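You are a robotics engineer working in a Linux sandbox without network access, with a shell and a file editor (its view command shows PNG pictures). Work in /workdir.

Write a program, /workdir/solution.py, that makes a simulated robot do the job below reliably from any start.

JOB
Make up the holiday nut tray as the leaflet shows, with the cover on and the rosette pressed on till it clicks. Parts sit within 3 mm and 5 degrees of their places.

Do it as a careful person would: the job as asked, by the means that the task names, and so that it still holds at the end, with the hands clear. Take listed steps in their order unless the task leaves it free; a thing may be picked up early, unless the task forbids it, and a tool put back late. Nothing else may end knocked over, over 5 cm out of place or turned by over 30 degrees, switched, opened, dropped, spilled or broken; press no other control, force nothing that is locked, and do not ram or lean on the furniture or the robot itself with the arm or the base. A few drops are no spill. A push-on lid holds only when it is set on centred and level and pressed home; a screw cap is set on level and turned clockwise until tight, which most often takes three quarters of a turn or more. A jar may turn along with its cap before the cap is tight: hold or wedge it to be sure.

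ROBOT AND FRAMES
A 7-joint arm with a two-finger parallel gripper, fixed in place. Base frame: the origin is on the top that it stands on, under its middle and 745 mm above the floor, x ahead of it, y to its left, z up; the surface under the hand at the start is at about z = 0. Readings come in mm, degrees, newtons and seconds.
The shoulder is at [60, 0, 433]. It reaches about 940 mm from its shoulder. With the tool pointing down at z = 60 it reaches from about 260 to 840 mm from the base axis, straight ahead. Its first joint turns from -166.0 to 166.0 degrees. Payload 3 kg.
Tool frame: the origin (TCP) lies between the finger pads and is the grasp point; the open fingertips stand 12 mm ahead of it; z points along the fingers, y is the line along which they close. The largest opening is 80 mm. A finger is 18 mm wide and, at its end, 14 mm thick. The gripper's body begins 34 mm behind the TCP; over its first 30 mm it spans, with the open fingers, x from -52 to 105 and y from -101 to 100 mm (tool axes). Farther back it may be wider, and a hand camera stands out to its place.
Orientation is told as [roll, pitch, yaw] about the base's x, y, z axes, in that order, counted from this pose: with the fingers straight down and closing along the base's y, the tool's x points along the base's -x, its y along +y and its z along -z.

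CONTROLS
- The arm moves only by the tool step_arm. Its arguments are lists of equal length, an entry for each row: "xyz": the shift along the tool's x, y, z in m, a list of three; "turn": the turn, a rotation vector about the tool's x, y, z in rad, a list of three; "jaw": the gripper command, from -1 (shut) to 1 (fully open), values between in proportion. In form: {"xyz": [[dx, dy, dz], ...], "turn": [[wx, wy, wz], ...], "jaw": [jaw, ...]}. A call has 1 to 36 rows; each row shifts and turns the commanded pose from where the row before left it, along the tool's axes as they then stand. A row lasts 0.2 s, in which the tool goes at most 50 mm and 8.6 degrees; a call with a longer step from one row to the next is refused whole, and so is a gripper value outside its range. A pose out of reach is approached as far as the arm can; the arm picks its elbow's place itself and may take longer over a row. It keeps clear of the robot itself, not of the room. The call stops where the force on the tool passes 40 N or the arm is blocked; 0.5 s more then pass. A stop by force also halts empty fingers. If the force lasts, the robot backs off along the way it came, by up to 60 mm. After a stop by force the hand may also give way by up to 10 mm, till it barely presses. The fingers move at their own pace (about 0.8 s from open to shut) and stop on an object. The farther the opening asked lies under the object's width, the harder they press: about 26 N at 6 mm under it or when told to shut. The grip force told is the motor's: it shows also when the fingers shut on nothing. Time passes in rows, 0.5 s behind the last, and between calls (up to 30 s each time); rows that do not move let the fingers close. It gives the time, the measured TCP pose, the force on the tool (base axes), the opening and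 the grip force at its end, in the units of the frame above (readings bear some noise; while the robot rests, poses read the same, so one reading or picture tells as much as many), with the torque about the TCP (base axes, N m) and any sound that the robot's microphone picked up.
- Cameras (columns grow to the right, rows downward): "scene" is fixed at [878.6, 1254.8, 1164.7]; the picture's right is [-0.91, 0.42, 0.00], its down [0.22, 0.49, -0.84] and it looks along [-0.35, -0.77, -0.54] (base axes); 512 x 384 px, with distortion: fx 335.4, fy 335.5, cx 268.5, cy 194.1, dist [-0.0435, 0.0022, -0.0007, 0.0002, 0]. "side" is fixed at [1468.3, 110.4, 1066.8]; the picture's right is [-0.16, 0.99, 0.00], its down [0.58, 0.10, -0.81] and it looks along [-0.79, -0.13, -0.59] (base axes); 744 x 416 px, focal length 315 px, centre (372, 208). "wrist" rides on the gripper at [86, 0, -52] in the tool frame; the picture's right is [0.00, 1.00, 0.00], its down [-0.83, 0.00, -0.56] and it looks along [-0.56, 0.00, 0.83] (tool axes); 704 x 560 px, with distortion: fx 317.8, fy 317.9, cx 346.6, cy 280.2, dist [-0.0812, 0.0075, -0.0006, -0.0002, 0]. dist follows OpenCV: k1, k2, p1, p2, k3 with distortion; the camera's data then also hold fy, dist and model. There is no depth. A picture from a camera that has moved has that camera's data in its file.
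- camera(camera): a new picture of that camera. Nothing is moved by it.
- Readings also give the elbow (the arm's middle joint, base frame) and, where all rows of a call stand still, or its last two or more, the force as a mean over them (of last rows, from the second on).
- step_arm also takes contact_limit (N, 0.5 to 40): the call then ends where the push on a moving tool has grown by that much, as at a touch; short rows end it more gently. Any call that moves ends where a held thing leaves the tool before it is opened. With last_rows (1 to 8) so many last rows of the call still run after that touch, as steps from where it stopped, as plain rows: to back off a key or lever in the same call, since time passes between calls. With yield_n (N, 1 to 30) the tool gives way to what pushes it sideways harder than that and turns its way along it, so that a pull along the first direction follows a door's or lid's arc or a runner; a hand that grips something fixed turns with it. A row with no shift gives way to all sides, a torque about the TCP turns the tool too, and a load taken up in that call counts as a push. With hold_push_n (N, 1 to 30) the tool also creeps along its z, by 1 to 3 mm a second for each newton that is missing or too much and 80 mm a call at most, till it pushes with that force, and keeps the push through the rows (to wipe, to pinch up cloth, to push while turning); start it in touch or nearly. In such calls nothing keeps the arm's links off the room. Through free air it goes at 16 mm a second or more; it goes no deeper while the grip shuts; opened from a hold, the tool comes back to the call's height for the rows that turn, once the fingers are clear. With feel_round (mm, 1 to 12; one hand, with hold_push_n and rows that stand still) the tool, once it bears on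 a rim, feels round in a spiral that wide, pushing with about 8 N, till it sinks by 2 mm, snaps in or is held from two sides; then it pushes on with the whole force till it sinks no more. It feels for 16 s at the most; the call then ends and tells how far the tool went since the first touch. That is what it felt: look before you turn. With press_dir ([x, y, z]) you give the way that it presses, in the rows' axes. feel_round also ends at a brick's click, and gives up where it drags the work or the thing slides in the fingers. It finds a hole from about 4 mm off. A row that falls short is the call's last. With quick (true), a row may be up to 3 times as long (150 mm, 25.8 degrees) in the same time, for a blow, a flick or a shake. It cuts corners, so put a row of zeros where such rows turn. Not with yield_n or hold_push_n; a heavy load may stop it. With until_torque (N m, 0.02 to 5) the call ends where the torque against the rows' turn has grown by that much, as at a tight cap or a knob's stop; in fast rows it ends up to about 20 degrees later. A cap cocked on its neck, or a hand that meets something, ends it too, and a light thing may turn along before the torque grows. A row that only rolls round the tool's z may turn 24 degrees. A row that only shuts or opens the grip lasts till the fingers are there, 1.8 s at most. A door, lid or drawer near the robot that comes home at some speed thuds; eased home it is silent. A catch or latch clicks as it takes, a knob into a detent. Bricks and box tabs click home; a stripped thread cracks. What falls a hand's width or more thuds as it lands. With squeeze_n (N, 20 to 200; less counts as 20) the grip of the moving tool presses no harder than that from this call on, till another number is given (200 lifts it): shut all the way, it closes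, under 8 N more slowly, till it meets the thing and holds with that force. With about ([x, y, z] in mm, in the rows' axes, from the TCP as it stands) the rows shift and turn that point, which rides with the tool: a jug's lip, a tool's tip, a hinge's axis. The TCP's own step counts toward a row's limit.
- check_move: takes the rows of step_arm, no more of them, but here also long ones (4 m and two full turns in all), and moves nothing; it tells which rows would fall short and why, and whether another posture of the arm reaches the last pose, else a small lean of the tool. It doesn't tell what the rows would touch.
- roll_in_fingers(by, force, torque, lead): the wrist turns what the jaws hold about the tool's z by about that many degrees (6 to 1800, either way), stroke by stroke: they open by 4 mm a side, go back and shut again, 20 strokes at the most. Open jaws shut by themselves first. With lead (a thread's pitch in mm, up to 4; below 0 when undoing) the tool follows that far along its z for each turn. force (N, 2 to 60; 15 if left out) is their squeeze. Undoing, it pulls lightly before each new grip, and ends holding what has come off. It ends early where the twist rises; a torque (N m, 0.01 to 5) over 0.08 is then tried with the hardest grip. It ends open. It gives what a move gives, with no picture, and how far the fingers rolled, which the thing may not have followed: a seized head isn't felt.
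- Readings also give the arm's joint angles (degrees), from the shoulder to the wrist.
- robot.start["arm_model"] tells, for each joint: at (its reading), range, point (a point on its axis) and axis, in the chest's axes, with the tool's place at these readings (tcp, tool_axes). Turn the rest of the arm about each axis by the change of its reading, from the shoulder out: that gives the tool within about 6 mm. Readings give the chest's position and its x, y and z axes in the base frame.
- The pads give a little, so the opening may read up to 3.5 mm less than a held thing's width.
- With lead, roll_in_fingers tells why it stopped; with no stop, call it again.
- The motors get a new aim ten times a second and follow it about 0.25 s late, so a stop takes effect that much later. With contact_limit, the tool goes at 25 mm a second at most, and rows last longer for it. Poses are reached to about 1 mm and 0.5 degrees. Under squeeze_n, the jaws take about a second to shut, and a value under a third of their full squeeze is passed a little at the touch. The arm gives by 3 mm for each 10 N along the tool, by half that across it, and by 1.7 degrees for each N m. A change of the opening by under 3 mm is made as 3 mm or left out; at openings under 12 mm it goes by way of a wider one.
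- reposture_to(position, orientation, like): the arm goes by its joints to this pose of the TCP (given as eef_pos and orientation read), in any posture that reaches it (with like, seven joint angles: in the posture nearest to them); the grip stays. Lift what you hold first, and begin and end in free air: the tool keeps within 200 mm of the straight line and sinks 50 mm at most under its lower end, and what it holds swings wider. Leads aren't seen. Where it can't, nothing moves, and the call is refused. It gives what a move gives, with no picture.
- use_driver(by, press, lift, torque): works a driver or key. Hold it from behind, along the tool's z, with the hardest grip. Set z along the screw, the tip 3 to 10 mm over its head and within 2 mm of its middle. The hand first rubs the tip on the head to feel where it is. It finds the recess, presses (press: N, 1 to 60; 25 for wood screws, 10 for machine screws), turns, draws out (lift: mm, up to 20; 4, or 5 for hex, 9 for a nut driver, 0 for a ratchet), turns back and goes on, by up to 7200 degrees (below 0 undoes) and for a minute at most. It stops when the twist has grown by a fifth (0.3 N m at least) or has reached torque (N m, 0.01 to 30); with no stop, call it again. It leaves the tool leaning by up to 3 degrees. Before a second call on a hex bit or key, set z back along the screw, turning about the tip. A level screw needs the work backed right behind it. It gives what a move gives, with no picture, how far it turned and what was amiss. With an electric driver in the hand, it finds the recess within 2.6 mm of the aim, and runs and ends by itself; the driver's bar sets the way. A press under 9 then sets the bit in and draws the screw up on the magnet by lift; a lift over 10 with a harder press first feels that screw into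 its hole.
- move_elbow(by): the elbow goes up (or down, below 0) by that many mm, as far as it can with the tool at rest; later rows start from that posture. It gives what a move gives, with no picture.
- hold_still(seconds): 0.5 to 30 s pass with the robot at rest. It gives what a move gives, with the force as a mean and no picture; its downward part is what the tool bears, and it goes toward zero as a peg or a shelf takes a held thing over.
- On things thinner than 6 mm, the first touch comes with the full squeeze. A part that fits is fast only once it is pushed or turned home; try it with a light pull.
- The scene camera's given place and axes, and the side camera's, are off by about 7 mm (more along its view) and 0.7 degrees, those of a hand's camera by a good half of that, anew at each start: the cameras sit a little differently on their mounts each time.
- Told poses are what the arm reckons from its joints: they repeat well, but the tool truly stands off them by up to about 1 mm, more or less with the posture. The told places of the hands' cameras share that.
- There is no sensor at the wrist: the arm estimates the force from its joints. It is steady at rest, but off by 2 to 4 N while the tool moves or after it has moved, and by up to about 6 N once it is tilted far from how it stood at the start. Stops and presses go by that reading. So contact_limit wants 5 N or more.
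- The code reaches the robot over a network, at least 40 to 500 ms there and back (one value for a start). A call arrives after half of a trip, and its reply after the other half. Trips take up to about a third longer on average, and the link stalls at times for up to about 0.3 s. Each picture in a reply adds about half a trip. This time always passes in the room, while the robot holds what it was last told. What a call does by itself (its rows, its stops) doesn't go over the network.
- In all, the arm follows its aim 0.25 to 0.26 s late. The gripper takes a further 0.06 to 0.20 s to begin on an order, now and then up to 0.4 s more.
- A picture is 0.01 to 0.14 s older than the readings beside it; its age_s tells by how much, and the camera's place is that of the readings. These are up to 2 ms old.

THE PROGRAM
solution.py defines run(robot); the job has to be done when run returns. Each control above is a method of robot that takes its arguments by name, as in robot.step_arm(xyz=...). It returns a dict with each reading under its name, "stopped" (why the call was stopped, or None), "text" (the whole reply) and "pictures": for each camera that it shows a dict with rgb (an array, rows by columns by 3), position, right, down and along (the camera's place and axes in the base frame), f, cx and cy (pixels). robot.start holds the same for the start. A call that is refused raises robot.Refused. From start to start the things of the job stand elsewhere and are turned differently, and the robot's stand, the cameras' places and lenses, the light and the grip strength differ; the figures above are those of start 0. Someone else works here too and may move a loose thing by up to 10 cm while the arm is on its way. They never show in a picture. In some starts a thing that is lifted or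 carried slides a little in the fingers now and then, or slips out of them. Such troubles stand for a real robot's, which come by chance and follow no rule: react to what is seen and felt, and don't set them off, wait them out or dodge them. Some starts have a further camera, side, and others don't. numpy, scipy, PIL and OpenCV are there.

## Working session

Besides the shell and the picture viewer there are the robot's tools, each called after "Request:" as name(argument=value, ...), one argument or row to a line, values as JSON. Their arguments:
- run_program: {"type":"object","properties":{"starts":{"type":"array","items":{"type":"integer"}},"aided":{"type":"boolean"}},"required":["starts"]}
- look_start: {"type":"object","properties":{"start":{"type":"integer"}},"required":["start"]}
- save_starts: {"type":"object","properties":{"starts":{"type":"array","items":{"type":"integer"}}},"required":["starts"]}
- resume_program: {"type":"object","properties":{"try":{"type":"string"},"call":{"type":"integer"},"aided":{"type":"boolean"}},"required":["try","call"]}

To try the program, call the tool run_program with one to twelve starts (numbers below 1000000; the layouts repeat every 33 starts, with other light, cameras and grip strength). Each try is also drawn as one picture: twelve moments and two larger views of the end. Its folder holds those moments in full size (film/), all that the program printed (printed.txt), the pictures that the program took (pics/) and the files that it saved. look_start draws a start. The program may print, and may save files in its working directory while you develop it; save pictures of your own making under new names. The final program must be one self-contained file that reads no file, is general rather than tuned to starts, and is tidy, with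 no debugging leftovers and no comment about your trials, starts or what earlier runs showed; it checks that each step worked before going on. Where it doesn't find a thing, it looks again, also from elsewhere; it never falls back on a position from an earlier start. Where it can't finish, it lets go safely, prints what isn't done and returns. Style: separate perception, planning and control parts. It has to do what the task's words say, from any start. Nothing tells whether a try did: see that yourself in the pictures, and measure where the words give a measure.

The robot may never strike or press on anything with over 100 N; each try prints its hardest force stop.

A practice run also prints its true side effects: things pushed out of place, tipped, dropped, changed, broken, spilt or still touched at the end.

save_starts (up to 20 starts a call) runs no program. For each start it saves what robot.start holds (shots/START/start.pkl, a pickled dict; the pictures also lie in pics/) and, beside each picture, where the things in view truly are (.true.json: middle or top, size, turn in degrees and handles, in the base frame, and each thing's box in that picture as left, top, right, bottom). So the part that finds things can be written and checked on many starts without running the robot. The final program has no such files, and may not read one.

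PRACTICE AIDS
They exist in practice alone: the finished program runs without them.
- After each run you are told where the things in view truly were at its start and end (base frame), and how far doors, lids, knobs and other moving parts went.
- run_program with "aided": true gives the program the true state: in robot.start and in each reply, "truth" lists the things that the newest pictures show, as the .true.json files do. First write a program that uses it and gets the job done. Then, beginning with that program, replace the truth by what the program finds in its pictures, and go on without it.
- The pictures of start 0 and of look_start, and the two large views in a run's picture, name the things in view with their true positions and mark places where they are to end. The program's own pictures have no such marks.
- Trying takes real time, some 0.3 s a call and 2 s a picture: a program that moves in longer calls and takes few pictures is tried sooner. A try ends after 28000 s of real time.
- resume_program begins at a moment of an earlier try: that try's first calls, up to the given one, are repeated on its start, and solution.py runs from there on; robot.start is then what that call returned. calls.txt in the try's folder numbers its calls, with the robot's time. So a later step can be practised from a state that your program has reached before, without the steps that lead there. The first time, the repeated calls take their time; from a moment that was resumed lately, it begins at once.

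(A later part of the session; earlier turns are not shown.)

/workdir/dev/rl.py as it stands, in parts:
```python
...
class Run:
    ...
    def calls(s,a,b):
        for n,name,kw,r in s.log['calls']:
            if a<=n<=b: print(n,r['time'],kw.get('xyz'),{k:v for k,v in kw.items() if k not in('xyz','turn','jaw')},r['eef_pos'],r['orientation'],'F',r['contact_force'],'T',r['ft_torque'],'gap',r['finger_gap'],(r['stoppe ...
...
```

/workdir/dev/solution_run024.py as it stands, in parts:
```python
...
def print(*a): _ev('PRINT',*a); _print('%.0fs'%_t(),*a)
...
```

```bash
cd /workdir && for r in 51 68 6; do echo == $r; grep -E "INJECT|passed its|SITS|PRINT| hand |recognise|fit \w+ divider" runs/027_start$r/events.txt | sed 's/, /,/g; s/\.0\([],]\)/\1/g; s/  */ /g; s/ heard None//; s/stopped in //; s/q0.*doubt [^ ]*//; s/ divider//; s/SITS \(\w*\) \([^ ]*\) q\([^ ]*\).*err/SITS \1 \2 q\3 err/; s/fit \(\w*\) q\([^ ]*\).*err/fit \1 q\2 err/; s/ dyaw.*//' | cut -c1-80 | grep -v "Not done"; done
```

```text
== 51
 76.3 #47 fit long q0.71 err[1.5,-0.1,-0] tilt 0.0/0
 90.3 #55 hand long  err[1,0.3,0] tilt 0.2/0
 90.3 #55 INJECT along,release
 115.2 #65 SITS long 22.8 q0.88 err[-3.9,-4.8,0.2] tilt 6.7/7
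 121.0 #68 SITS long 22.6 q0.93 err[-3.2,-4.4,0.4] tilt 6.6/7
 121.0 #68 PRINT The long does not sit right.
 125.0 #72 fit long q0.77 err[1.8,1.3,1.3] tilt 6.6/7
 135.4 #80 hand long  err[1,0.9,0.3] tilt 0.3/0
 161.5 #90 SITS long 0.6 q0.91 err[0.3,-0.7,0.5] tilt 0.1/0
 164.3 #94 fit long q0.81 err[0.1,0.1,-0] tilt 0.0/0
 178.6 #102 hand long  err[0.5,0.6,-0.3] tilt 0.1/1
 178.6 #102 INJECT along+yaw
 196.5 #108 stop row 4: the force on the tool passed its limit at 40 N (the read
 208.2 #112 PRINT Setback: the long caught on the way into its place.
 208.2 #113 stop row 2: the force on the tool passed its limit at 52 N (the read
 209.3 #113 PRINT Setback: the long could not be brought over its place.
 211.2 #114 PRINT Setback: the long could not be brought over its place.
 212.0 #115 PRINT Setback: the long could not be brought over its place.
 212.9 #116 PRINT Setback: the long could not be brought over its place.
 213.7 #117 PRINT Setback: the long could not be brought over its place.
 226.3 #127 fit long q0.00 err[21.1,20.1,13] tilt 0.0/113
 226.3 #127 recognise long False 1 [579.1,132,18.8] err[21.1,20,12.8] tilt 0.1/1
 226.3 #127 PRINT The long is not where it was; looking for it.
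 238.4 #136 recognise long False 3 [579.1,132,18.8] err[21.1,20,12.8] tilt 0.1/1
 249.6 #142 recognise long False 5 [579.1,132,18.8] err[21.1,20,12.8] tilt 0.1/1
 290.6 #176 recognise long False 11 [579.1,132,18.8] err[21.1,20,12.8] tilt 0.1/
 290.6 #176 PRINT Setback: the long was not found.
 299.9 #181 fit long q0.00 err[21.1,20.1,13] tilt 0.0/113
 299.9 #181 recognise long False 1 [579.1,132,18.8] err[21.1,20,12.8] tilt 0.1/1
 299.9 #181 PRINT The long is not where it was; looking for it.
 311.9 #190 recognise long False 3 [579.1,132,18.8] err[21.1,20,12.8] tilt 0.1/1
 323.0 #196 recognise long False 5 [579.1,132,18.8] err[21.1,20,12.8] tilt 0.1/1
 364.0 #230 recognise long False 11 [579.1,132,18.8] err[21.1,20,12.8] tilt 0.1/
 364.0 #230 PRINT Setback: the long was not found.
 374.4 #235 fit long q0.00 err[21.1,20.1,13] tilt 0.0/113
 374.4 #235 recognise long False 1 [579.1,132,18.8] err[21.1,20,12.8] tilt 0.1/1
 374.4 #235 PRINT The long is not where it was; looking for it.
 386.4 #244 recognise long False 3 [579.1,132,18.8] err[21.1,20,12.8] tilt 0.1/1
 397.8 #250 recognise long False 5 [579.1,132,18.8] err[21.1,20,12.8] tilt 0.1/1
 438.7 #284 recognise long False 11 [579.1,132,18.8] err[21.1,20,12.8] tilt 0.1/
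 438.7 #284 PRINT Setback: the long was not found.
 448.3 #289 fit long q0.00 err[21.1,20.1,13] tilt 0.0/113
 448.3 #289 recognise long False 1 [579.1,132,18.8] err[21.1,20,12.8] tilt 0.1/1
 448.3 #289 PRINT The long is not where it was; looking for it.
 460.3 #298 recognise long False 3 [579.1,132,18.8] err[21.1,20,12.8] tilt 0.1/1
 471.5 #304 recognise long False 5 [579.1,132,18.8] err[21.1,20,12.8] tilt 0.1/1
 506.0 #338 recognise long False 9 [579.1,132,18.8] err[21.1,20,12.8] tilt 0.1/1
 506.0 #338 PRINT Setback: the long was not found.
 522.9 #346 fit long q0.00 err[21.1,20.1,13] tilt 0.0/113
 522.9 #346 recognise long False 1 [579.1,132,18.8] err[21.1,20,12.8] tilt 0.1/1
 522.9 #346 PRINT The long is not where it was; looking for it.
 534.7 #355 recognise long False 3 [579.1,132,18.8] err[21.1,20,12.8] tilt 0.1/1
 545.9 #361 recognise long False 5 [579.1,132,18.8] err[21.1,20,12.8] tilt 0.1/1
 586.9 #395 recognise long False 11 [579.1,132,18.8] err[21.1,20,12.8] tilt 0.1/
 586.9 #395 PRINT Setback: the long was not found.
 596.3 #400 fit long q0.00 err[21.1,20.1,13] tilt 0.0/113
 596.3 #400 recognise long False 1 [579.1,132,18.8] err[21.1,20,12.8] tilt 0.1/1
 596.3 #400 PRINT The long is not where it was; looking for it.
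 608.3 #409 recognise long False 3 [579.1,132,18.8] err[21.1,20,12.8] tilt 0.1/1
 619.4 #415 recognise long False 5 [579.1,132,18.8] err[21.1,20,12.8] tilt 0.1/1
 654.2 #449 recognise long False 9 [579.1,132,18.8] err[21.1,20,12.8] tilt 0.1/1
 654.2 #449 PRINT Setback: the long was not found.
 670.8 #457 fit long q0.00 err[21.1,20.1,13] tilt 0.0/113
 670.8 #457 recognise long False 1 [579.1,132,18.8] err[21.1,20,12.8] tilt 0.1/1
 670.8 #457 PRINT The long is not where it was; looking for it.
 682.8 #466 recognise long False 3 [579.1,132,18.8] err[21.1,20,12.8] tilt 0.1/1
 694.0 #472 recognise long False 5 [579.1,132,18.8] err[21.1,20,12.8] tilt 0.1/1
 735.4 #506 recognise long False 11 [579.1,132,18.8] err[21.1,20,12.8] tilt 0.1/
 735.4 #506 PRINT Setback: the long was not found.
 741.0 #507 PRINT Stopping: the long could not be put in its place.
== 68
 119.0 #57 fit long q0.67 err[-0.9,0.1,-0] tilt 0.0/0
 137.2 #65 hand long  err[-0.2,0.2,-0.2] tilt 0.1/0
 137.2 #65 INJECT along,release
 168.0 #77 SITS long 21.2 q0.81 err[-6.9,-1.2,-0.7] tilt 6.3/7
 186.8 #92 SITS long 22.8 q0.78 err[-7.3,-1.8,-0] tilt 6.5/7
 186.8 #92 PRINT The long does not sit right.
 194.7 #96 fit long q0.90 err[-7.1,-1.6,0] tilt 6.5/7
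 207.1 #104 hand long  err[1.6,0.9,0.2] tilt 0.0/0
 238.6 #116 SITS long 0.3 q0.80 err[0.5,0.4,0.3] tilt 0.0/0
 252.2 #123 fit long q0.69 err[-0.8,0.1,-0] tilt 0.0/0
 270.8 #131 hand long  err[-0.1,0.5,-0] tilt 0.0/0
 270.8 #131 INJECT along+yaw
 304.5 #142 PRINT Setback: the long caught on the way into its place.
 306.4 #143 PRINT Setback: the long could not be brought over its place.
 307.8 #144 PRINT Setback: the long could not be brought over its place.
 308.9 #145 PRINT Setback: the long could not be brought over its place.
 310.0 #146 PRINT Setback: the long could not be brought over its place.
 311.2 #147 PRINT Setback: the long could not be brought over its place.
 328.1 #157 fit long q0.68 err[-0.8,-0.2,-0] tilt 0.0/0
 346.2 #165 hand long  err[0.1,0.7,0.2] tilt 0.1/0
 375.7 #175 SITS long 0.1 q0.85 err[-0.8,0.1,-2.2] tilt 0.0/0
 388.1 #182 fit short q0.63 err[0.1,-0.2,-0] tilt 0.1/0
 404.3 #190 hand short  err[-0.4,1,-0.2] tilt 0.3/0
 404.3 #190 INJECT along,release
 432.8 #201 SITS short 21.1 q0.94 err[1.7,-5.7,-1.3] tilt 5.1/5
 436.2 #204 SITS short 21.5 q0.95 err[1.8,-5.8,-1.3] tilt 5.4/5
 436.2 #204 PRINT The short does not sit right.
 441.5 #208 fit short q0.49 err[1.4,-5.9,-1.3] tilt 5.4/5
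 441.5 #208 recognise short False 1 [342.8,-48.8,37.7] err[1.8,-5.8,-1.3] tilt 5
 441.5 #208 PRINT The short is not where it was; looking for it.
 461.9 #217 recognise short False 3 [342.8,-48.8,37.7] err[1.8,-5.8,-1.3] tilt 5
 476.3 #223 recognise short False 5 [342.8,-48.8,37.7] err[1.8,-5.8,-1.3] tilt 5
 529.4 #257 recognise short False 11 [342.8,-48.8,37.7] err[1.8,-5.8,-1.3] tilt 
 529.4 #257 PRINT Setback: the short was not found.
 541.9 #262 fit short q0.49 err[1.3,-5.9,-1.2] tilt 5.4/5
 541.9 #262 recognise short False 1 [342.8,-48.8,37.7] err[1.8,-5.8,-1.3] tilt 5
 541.9 #262 PRINT The short is not where it was; looking for it.
 557.1 #271 recognise short False 3 [342.8,-48.8,37.7] err[1.8,-5.8,-1.3] tilt 5
 571.1 #277 recognise short False 5 [342.8,-48.8,37.7] err[1.8,-5.8,-1.3] tilt 5
 623.8 #311 recognise short False 11 [342.8,-48.8,37.7] err[1.8,-5.8,-1.3] tilt 
 623.8 #311 PRINT Setback: the short was not found.
 636.9 #316 fit short q0.49 err[1.3,-5.9,-1.3] tilt 5.4/5
 636.9 #316 recognise short False 1 [342.8,-48.8,37.7] err[1.8,-5.8,-1.3] tilt 5
 636.9 #316 PRINT The short is not where it was; looking for it.
 652.4 #325 recognise short False 3 [342.8,-48.8,37.7] err[1.8,-5.8,-1.3] tilt 5
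 666.9 #331 recognise short False 5 [342.8,-48.8,37.7] err[1.8,-5.8,-1.3] tilt 5
 719.6 #365 recognise short False 11 [342.8,-48.8,37.7] err[1.8,-5.8,-1.3] tilt 
 719.6 #365 PRINT Setback: the short was not found.
 733.1 #370 fit short q0.49 err[1.2,-5.9,-1.2] tilt 5.4/5
 733.1 #370 recognise short False 1 [342.8,-48.8,37.7] err[1.8,-5.8,-1.3] tilt 5
 733.1 #370 PRINT The short is not where it was; looking for it.
 748.5 #379 recognise short False 3 [342.8,-48.8,37.7] err[1.8,-5.8,-1.3] tilt 5
 763.0 #385 recognise short False 5 [342.8,-48.8,37.7] err[1.8,-5.8,-1.3] tilt 5
 816.1 #419 recognise short False 11 [342.8,-48.8,37.7] err[1.8,-5.8,-1.3] tilt 
 816.1 #419 PRINT Setback: the short was not found.
 829.9 #424 fit short q0.49 err[1.2,-6,-1.2] tilt 5.4/5
 829.9 #424 recognise short False 1 [342.8,-48.8,37.7] err[1.8,-5.8,-1.3] tilt 5
 829.9 #424 PRINT The short is not where it was; looking for it.
 845.0 #433 recognise short False 3 [342.8,-48.8,37.7] err[1.8,-5.8,-1.3] tilt 5
 859.3 #439 recognise short False 5 [342.8,-48.8,37.7] err[1.8,-5.8,-1.3] tilt 5
 911.9 #473 recognise short False 11 [342.8,-48.8,37.7] err[1.8,-5.8,-1.3] tilt 
 911.9 #473 PRINT Setback: the short was not found.
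 924.9 #478 fit short q0.90 err[1.2,-5.9,-1.2] tilt 5.4/5
 937.0 #486 hand short  err[0.9,-6.4,-0.5] tilt 0.1/0
 937.0 #486 PRINT The short does not show clearly in the fingers.
 968.9 #495 PRINT Setback: the short caught on the way into its place.
 972.9 #499 hand short  err[-0.8,0.3,3.9] tilt 0.1/11
 993.5 #509 PRINT Setback: the short caught on the way into its place.
 997.4 #513 hand short  err[-1.3,3.8,-2.8] tilt 0.3/2
1026.3 #521 PRINT Setback: the short caught on the way into its place.
1030.3 #525 hand short  err[-0.8,3.5,-0.1] tilt 0.0/1
1030.3 #525 recognise tray False 1 [302.3,-56.9,18.1] err[6.3,1.1,0.1] tilt 0.0/
1030.3 #525 PRINT The tray is not where it was; looking for it.
1045.8 #534 recognise tray True 3 [295.7,-58.4,18.4] err[-0.3,-0.4,0.4] tilt 0.0
1051.5 #537 hand short  err[0.2,-3,0] tilt 0.2/1
1081.0 #545 PRINT Setback: the short caught on the way into its place.
1084.9 #549 hand short  err[0.7,-2.7,0.5] tilt 0.2/1
1115.2 #558 PRINT Setback: the short caught on the way into its place.
1119.1 #562 hand short  err[0.8,-3,0.6] tilt 0.2/1
1150.2 #572 PRINT Setback: the short caught on the way into its place.
1180.0 #585 fit short q0.88 err[-0.7,2.7,-8.6] tilt 5.4/0
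1192.4 #593 hand short  err[-0.3,0.9,-8.3] tilt 0.4/5
1225.7 #603 PRINT Setback: the short caught on the way into its place.
1227.9 #604 PRINT Stopping: the short could not be put in its place.
== 6
 69.4 #47 fit long q0.83 err[-0.1,-0.4,-0] tilt 0.0/0
 82.4 #55 hand long  err[-0.7,0.3,0.4] tilt 0.2/0
 82.4 #55 INJECT along,release
 106.9 #65 SITS long 20.7 q0.88 err[-5.3,-4.2,-0.5] tilt 6.1/7
 112.4 #68 SITS long 22.8 q0.91 err[-4.6,-4.5,0.4] tilt 6.6/7
 112.4 #68 PRINT The long does not sit right.
 116.0 #72 fit long q0.48 err[-4.7,-4.1,0.4] tilt 6.6/7
 116.0 #72 recognise long True 1 [523.2,28.8,19] err[31.2,33.8,-17] tilt 0.7/7
 118.5 #76 fit long q0.51 err[31,34.1,-17] tilt 0.0/7
 129.5 #84 hand long  err[31.1,34.1,-17.1] tilt 0.3/7
 155.0 #94 SITS long 22.4 q0.75 err[30.1,32.4,-6.1] tilt 8.6/8
 160.6 #97 SITS long 21.6 q0.70 err[29.8,31.3,-6] tilt 7.7/8
 160.6 #97 PRINT The long does not sit right.
 164.3 #101 fit long q0.52 err[27,29,-5.5] tilt 7.7/8
 173.8 #109 hand long  err[27,30.4,0.2] tilt 0.1/1
 202.8 #118 PRINT Setback: the long caught on the way into its place.
 204.4 #119 PRINT Setback: the long could not be brought over its place.
 205.4 #120 PRINT Setback: the long could not be brought over its place.
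 206.2 #121 PRINT Setback: the long could not be brought over its place.
 207.0 #122 PRINT Setback: the long could not be brought over its place.
 207.8 #123 PRINT Setback: the long could not be brought over its place.
 218.1 #133 fit long q0.32 err[29.1,31.8,-5.7] tilt 7.7/8
 218.1 #133 recognise long True 1 [457.8,-40.4,25.1] err[1.8,2.6,-13.9] tilt 0.9
 220.6 #137 fit long q0.54 err[0.3,1.6,-13.9] tilt 0.9/8
 230.7 #145 hand long  err[0.9,0.5,-13.9] tilt 0.2/8
 256.4 #155 SITS long 24.5 q0.89 err[0.5,0.7,1] tilt 7.4/7
 261.9 #158 SITS long 20.0 q0.74 err[1,0.2,-0.6] tilt 5.5/7
 261.9 #158 PRINT The long does not sit right.
 265.6 #162 fit long q0.82 err[0.3,0.9,-0.6] tilt 5.5/7
 274.8 #170 hand long  err[-0.2,0.1,-0.6] tilt 0.2/1
 300.7 #180 SITS long 0.2 q0.89 err[-1.6,0.3,-0.2] tilt 0.1/0
 303.2 #184 fit long q0.84 err[-0.6,-0.5,-0] tilt 0.0/0
 316.1 #192 hand long  err[-1.1,0.1,0.3] tilt 0.0/0
 316.1 #192 INJECT along+yaw
 340.4 #200 PRINT Setback: the long caught on the way into its place.
 342.0 #201 PRINT Setback: the long could not be brought over its place.
 343.0 #202 PRINT Setback: the long could not be brought over its place.
 343.8 #203 PRINT Setback: the long could not be brought over its place.
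 344.6 #204 PRINT Setback: the long could not be brought over its place.
 345.4 #205 PRINT Setback: the long could not be brought over its place.
 358.3 #215 fit long q0.82 err[-0.9,0.3,-0] tilt 0.0/0
 371.1 #223 hand long  err[-0.3,1.1,-0] tilt 0.1/0
 397.4 #234 SITS long 0.1 q0.91 err[-1,0.2,0.6] tilt 0.1/0
 399.6 #238 fit short q0.85 err[-0.7,-0.3,0] tilt 0.1/0
 411.8 #246 hand short  err[-1,-0.3,-0.1] tilt 0.1/0
 411.8 #246 INJECT along,release
 437.3 #257 SITS short 0.5 q0.96 err[-0.2,0.1,0.3] tilt 0.2/0
 441.8 #261 fit short q0.86 err[0.2,0.1,0] tilt 0.0/0
 453.4 #269 hand short  err[0.7,-0,-0.4] tilt 0.3/0
 453.4 #269 INJECT along+yaw
 478.8 #277 PRINT Setback: the short caught on the way into its place.
 481.7 #281 hand short  err[0.3,-0.4,0.2] tilt 0.3/0
 507.3 #291 SITS short 0.7 q0.96 err[-1,0.5,0.6] tilt 0.2/0
```

```bash
cd /workdir/dev && python3 -c "
from rl import *
R=Run('027_start51'); R.calls(106,122); print(); R=Run('027_start68'); R.calls(137,143);print(); R=Run('027_start6'); R.calls(196,201); print(); R.calls(273,278)
" | cut -c1-175; grep -h PRESS ../runs/027_start51/events.txt | cut -c1-400
```

```text
106 189.1 3 {} [422.1, 68.9, 57.9] [0.0, 3.0, 44.4] F [-7.6, -10.2, 8.3] T [0.48, -0.24, 0.09] gap 2.2  
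107 196.5 34 {'contact_limit': 12} [421.1, 69.3, 46.7] [0.0, -0.1, 44.2] F [-9.8, -4.8, 8.1] T [0.4, -0.28, 0.0] gap 2.2  
108 197.8 11 {'contact_limit': 9} [421.1, 69.7, 46.3] [0.0, 0.1, 44.1] F [0.4, -0.3, 1.0] T [0.14, 0.02, -0.1] gap 2.2 stopped in row 4: the force on the tool passed its limit
109 200.1 8 {} [420.2, 69.5, 74.8] [0.1, 0.2, 44.2] F [1.1, 0.1, -0.2] T [-0.04, -0.05, -0.07] gap 2.2  
110 201.6 4 {} [416.1, 75.9, 74.4] [0.0, 0.1, 44.2] F [0.4, -1.7, 0.2] T [0.25, -0.08, -0.01] gap 2.2  
111 205.6 21 {'contact_limit': 7} [416.4, 77.2, 58.4] [0.0, 0.1, 44.2] F [-0.3, 0.0, 0.8] T [0.03, -0.16, 0.09] gap 2.2 stopped in row 17: the force on the tool changed by as 
112 208.2 10 {'hold_push_n': 29.0, 'press_dir': [-0.0017453283658983088, 0.0, 0.9999984769132877]} [417.8, 76.8, 46.4] [-0.1, -0.6, 44.3] F [-1.9, 1.2, 28.2] T [0.07, -0.03, 0
113 209.3 6 {} [417.8, 76.8, 46.1] [0.0, -0.6, 44.2] F [0.8, 1.3, 0.2] T [-0.03, -0.08, -0.01] gap 2.4 stopped in row 2: the force on the tool passed its limit at  
114 211.2 6 {} [417.1, 77.0, 97.7] [0.0, -0.5, 44.3] F [0.7, 0.3, 0.0] T [-0.06, -0.08, 0.0] gap 2.2  
115 212.0 1 {} [417.3, 76.9, 97.5] [0.0, -0.6, 44.3] F [0.6, 0.3, 0.0] T [-0.05, -0.07, 0.0] gap 2.2  
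116 212.9 1 {} [417.3, 76.8, 97.6] [0.0, -0.6, 44.3] F [0.7, 0.4, 0.0] T [-0.06, -0.08, 0.0] gap 2.2  
117 213.7 1 {} [417.3, 76.8, 97.5] [0.0, -0.6, 44.3] F [0.7, 0.3, 0.0] T [-0.05, -0.08, 0.0] gap 2.2  
118 214.6 1 {} [417.3, 76.9, 97.5] [0.0, -0.6, 44.3] F [0.7, 0.3, 0.0] T [-0.05, -0.08, 0.0] gap 2.2  
120 218.4 15 {} [587.1, 126.1, 73.2] [-0.3, -0.5, 135.1] F [1.2, -0.7, 0.1] T [0.01, 0.03, -0.09] gap 2.2  
121 221.5 21 {'contact_limit': 7} [586.4, 126.1, 44.8] [-0.3, -0.5, 135.0] F [1.2, -3.3, 0.4] T [0.29, -0.07, 0.05] gap 2.2 stopped in row 12: the force on the tool changed by
122 222.6 1 {} [586.4, 126.1, 44.8] [-0.3, -0.5, 135.0] F [0.8, -2.9, -0.2] T [0.34, -0.03, 0.06] gap 20.2  

137 291.7 34 {'contact_limit': 12} [295.5, -30.4, 44.5] [-0.2, -0.5, 13.1] F [0.5, 1.2, 3.4] T [0.12, 0.02, 0.38] gap 2.4  
138 293.2 11 {'contact_limit': 9} [295.4, -30.0, 44.2] [-0.2, -0.4, 13.0] F [1.8, -0.6, 3.0] T [0.03, 0.25, 0.15] gap 2.4 stopped in row 3: the force on the tool changed by as
139 295.7 8 {} [295.3, -30.1, 73.2] [0.0, 0.3, 12.9] F [-1.1, -2.3, 0.2] T [0.15, -0.25, -0.05] gap 2.4  
140 297.5 4 {} [290.9, -20.7, 72.9] [0.0, 0.3, 12.9] F [-0.6, -2.1, -0.3] T [0.19, -0.09, 0.18] gap 2.4  
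141 301.6 21 {'contact_limit': 7} [292.0, -20.3, 58.1] [0.0, 0.3, 12.9] F [0.2, -1.2, -0.8] T [0.12, -0.01, 0.18] gap 2.4 stopped in row 16: the force on the tool changed by a
142 304.5 10 {'hold_push_n': 29.0, 'press_dir': [-0.00523596383141958, 0.0, 0.9999862922474267]} [293.0, -20.5, 43.8] [-0.3, -0.1, 13.0] F [2.6, 1.4, 29.7] T [-0.01, 0.04, 0.2
143 306.4 5 {} [291.9, -20.7, 85.7] [0.2, 0.2, 13.0] F [-0.7, -1.4, -2.6] T [0.11, -0.04, 0.03] gap 2.4  

196 330.6 34 {'contact_limit': 12} [441.1, 22.5, 57.6] [-0.1, 3.1, 47.3] F [-2.8, -0.4, 0.0] T [0.07, -0.16, -0.13] gap 2.6 stopped in row 23: the force on the tool changed by
197 332.2 5 {} [440.7, 22.5, 73.8] [-0.1, 3.0, 47.3] F [-1.2, 0.7, -0.1] T [0.04, -0.09, -0.05] gap 2.6  
198 333.6 4 {} [433.5, 29.8, 73.6] [0.2, 0.1, 47.8] F [-2.2, 0.5, 0.1] T [0.09, -0.21, -0.03] gap 2.6  
199 337.8 21 {'contact_limit': 7} [434.1, 30.6, 56.5] [0.2, 0.4, 47.9] F [-1.5, 0.9, 1.5] T [0.01, -0.16, -0.06] gap 2.6 stopped in row 18: the force on the tool changed by as
200 340.4 10 {'hold_push_n': 29.0, 'press_dir': [-0.0069812602979615525, -0.0034905663505110304, 0.9999695385116513]} [435.0, 29.6, 44.8] [-0.2, -0.5, 48.0] F [-6.6, 0.8, 29.2
201 342.0 5 {} [434.2, 29.3, 86.1] [0.0, -0.2, 48.0] F [-1.8, 0.1, -0.6] T [0.04, -0.18, -0.09] gap 2.6  

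273 470.1 34 {'contact_limit': 12} [443.1, -8.9, 47.4] [0.1, -0.2, -41.3] F [-11.1, 3.6, 13.0] T [-0.17, -0.3, -0.22] gap 2.6  
274 472.1 7 {} [444.9, -11.1, 69.4] [0.2, 0.1, -41.2] F [-2.2, 0.3, -0.2] T [0.06, -0.2, 0.01] gap 2.6  
275 473.5 4 {} [451.3, -4.4, 70.1] [0.2, 0.5, -41.8] F [-2.1, 0.6, 0.1] T [-0.02, -0.24, -0.08] gap 2.6  
276 476.3 20 {'contact_limit': 7} [451.6, -3.8, 60.1] [0.2, 0.5, -41.7] F [-2.0, 0.0, 2.6] T [0.03, -0.1, -0.16] gap 2.6 stopped in row 11: the force on the tool changed by as
277 478.8 10 {'hold_push_n': 29.0, 'press_dir': [-0.008726535498373935, -0.003490518501913794, 0.9999558309539395]} [452.8, -4.4, 56.5] [0.1, 0.1, -41.7] F [-6.3, 0.6, 27.3] T
278 480.4 5 {} [451.2, -3.7, 97.4] [-0.1, 0.3, -41.7] F [-2.3, 0.7, -0.1] T [-0.06, -0.17, -0.09] gap 2.6  
 208.2 #112 PRESS finger_force: 38.6 joint angles: [12.5, 35.3, -4.8, 152.4, -20.4, -8.6, -15.4] elbow: [305.0, 47.1, 644.0] joints allow a turn about the tool's z of: [220.0, -250.0] chest position: [-0.1, -0.0, 433.0] chest axes: [[1.0, 0.0, 0.0004], [0.0, 1.0, 0.0001], [-0.0004, -0.0001, 1.0]] stops so far: 1, the hardest at 40 N
```

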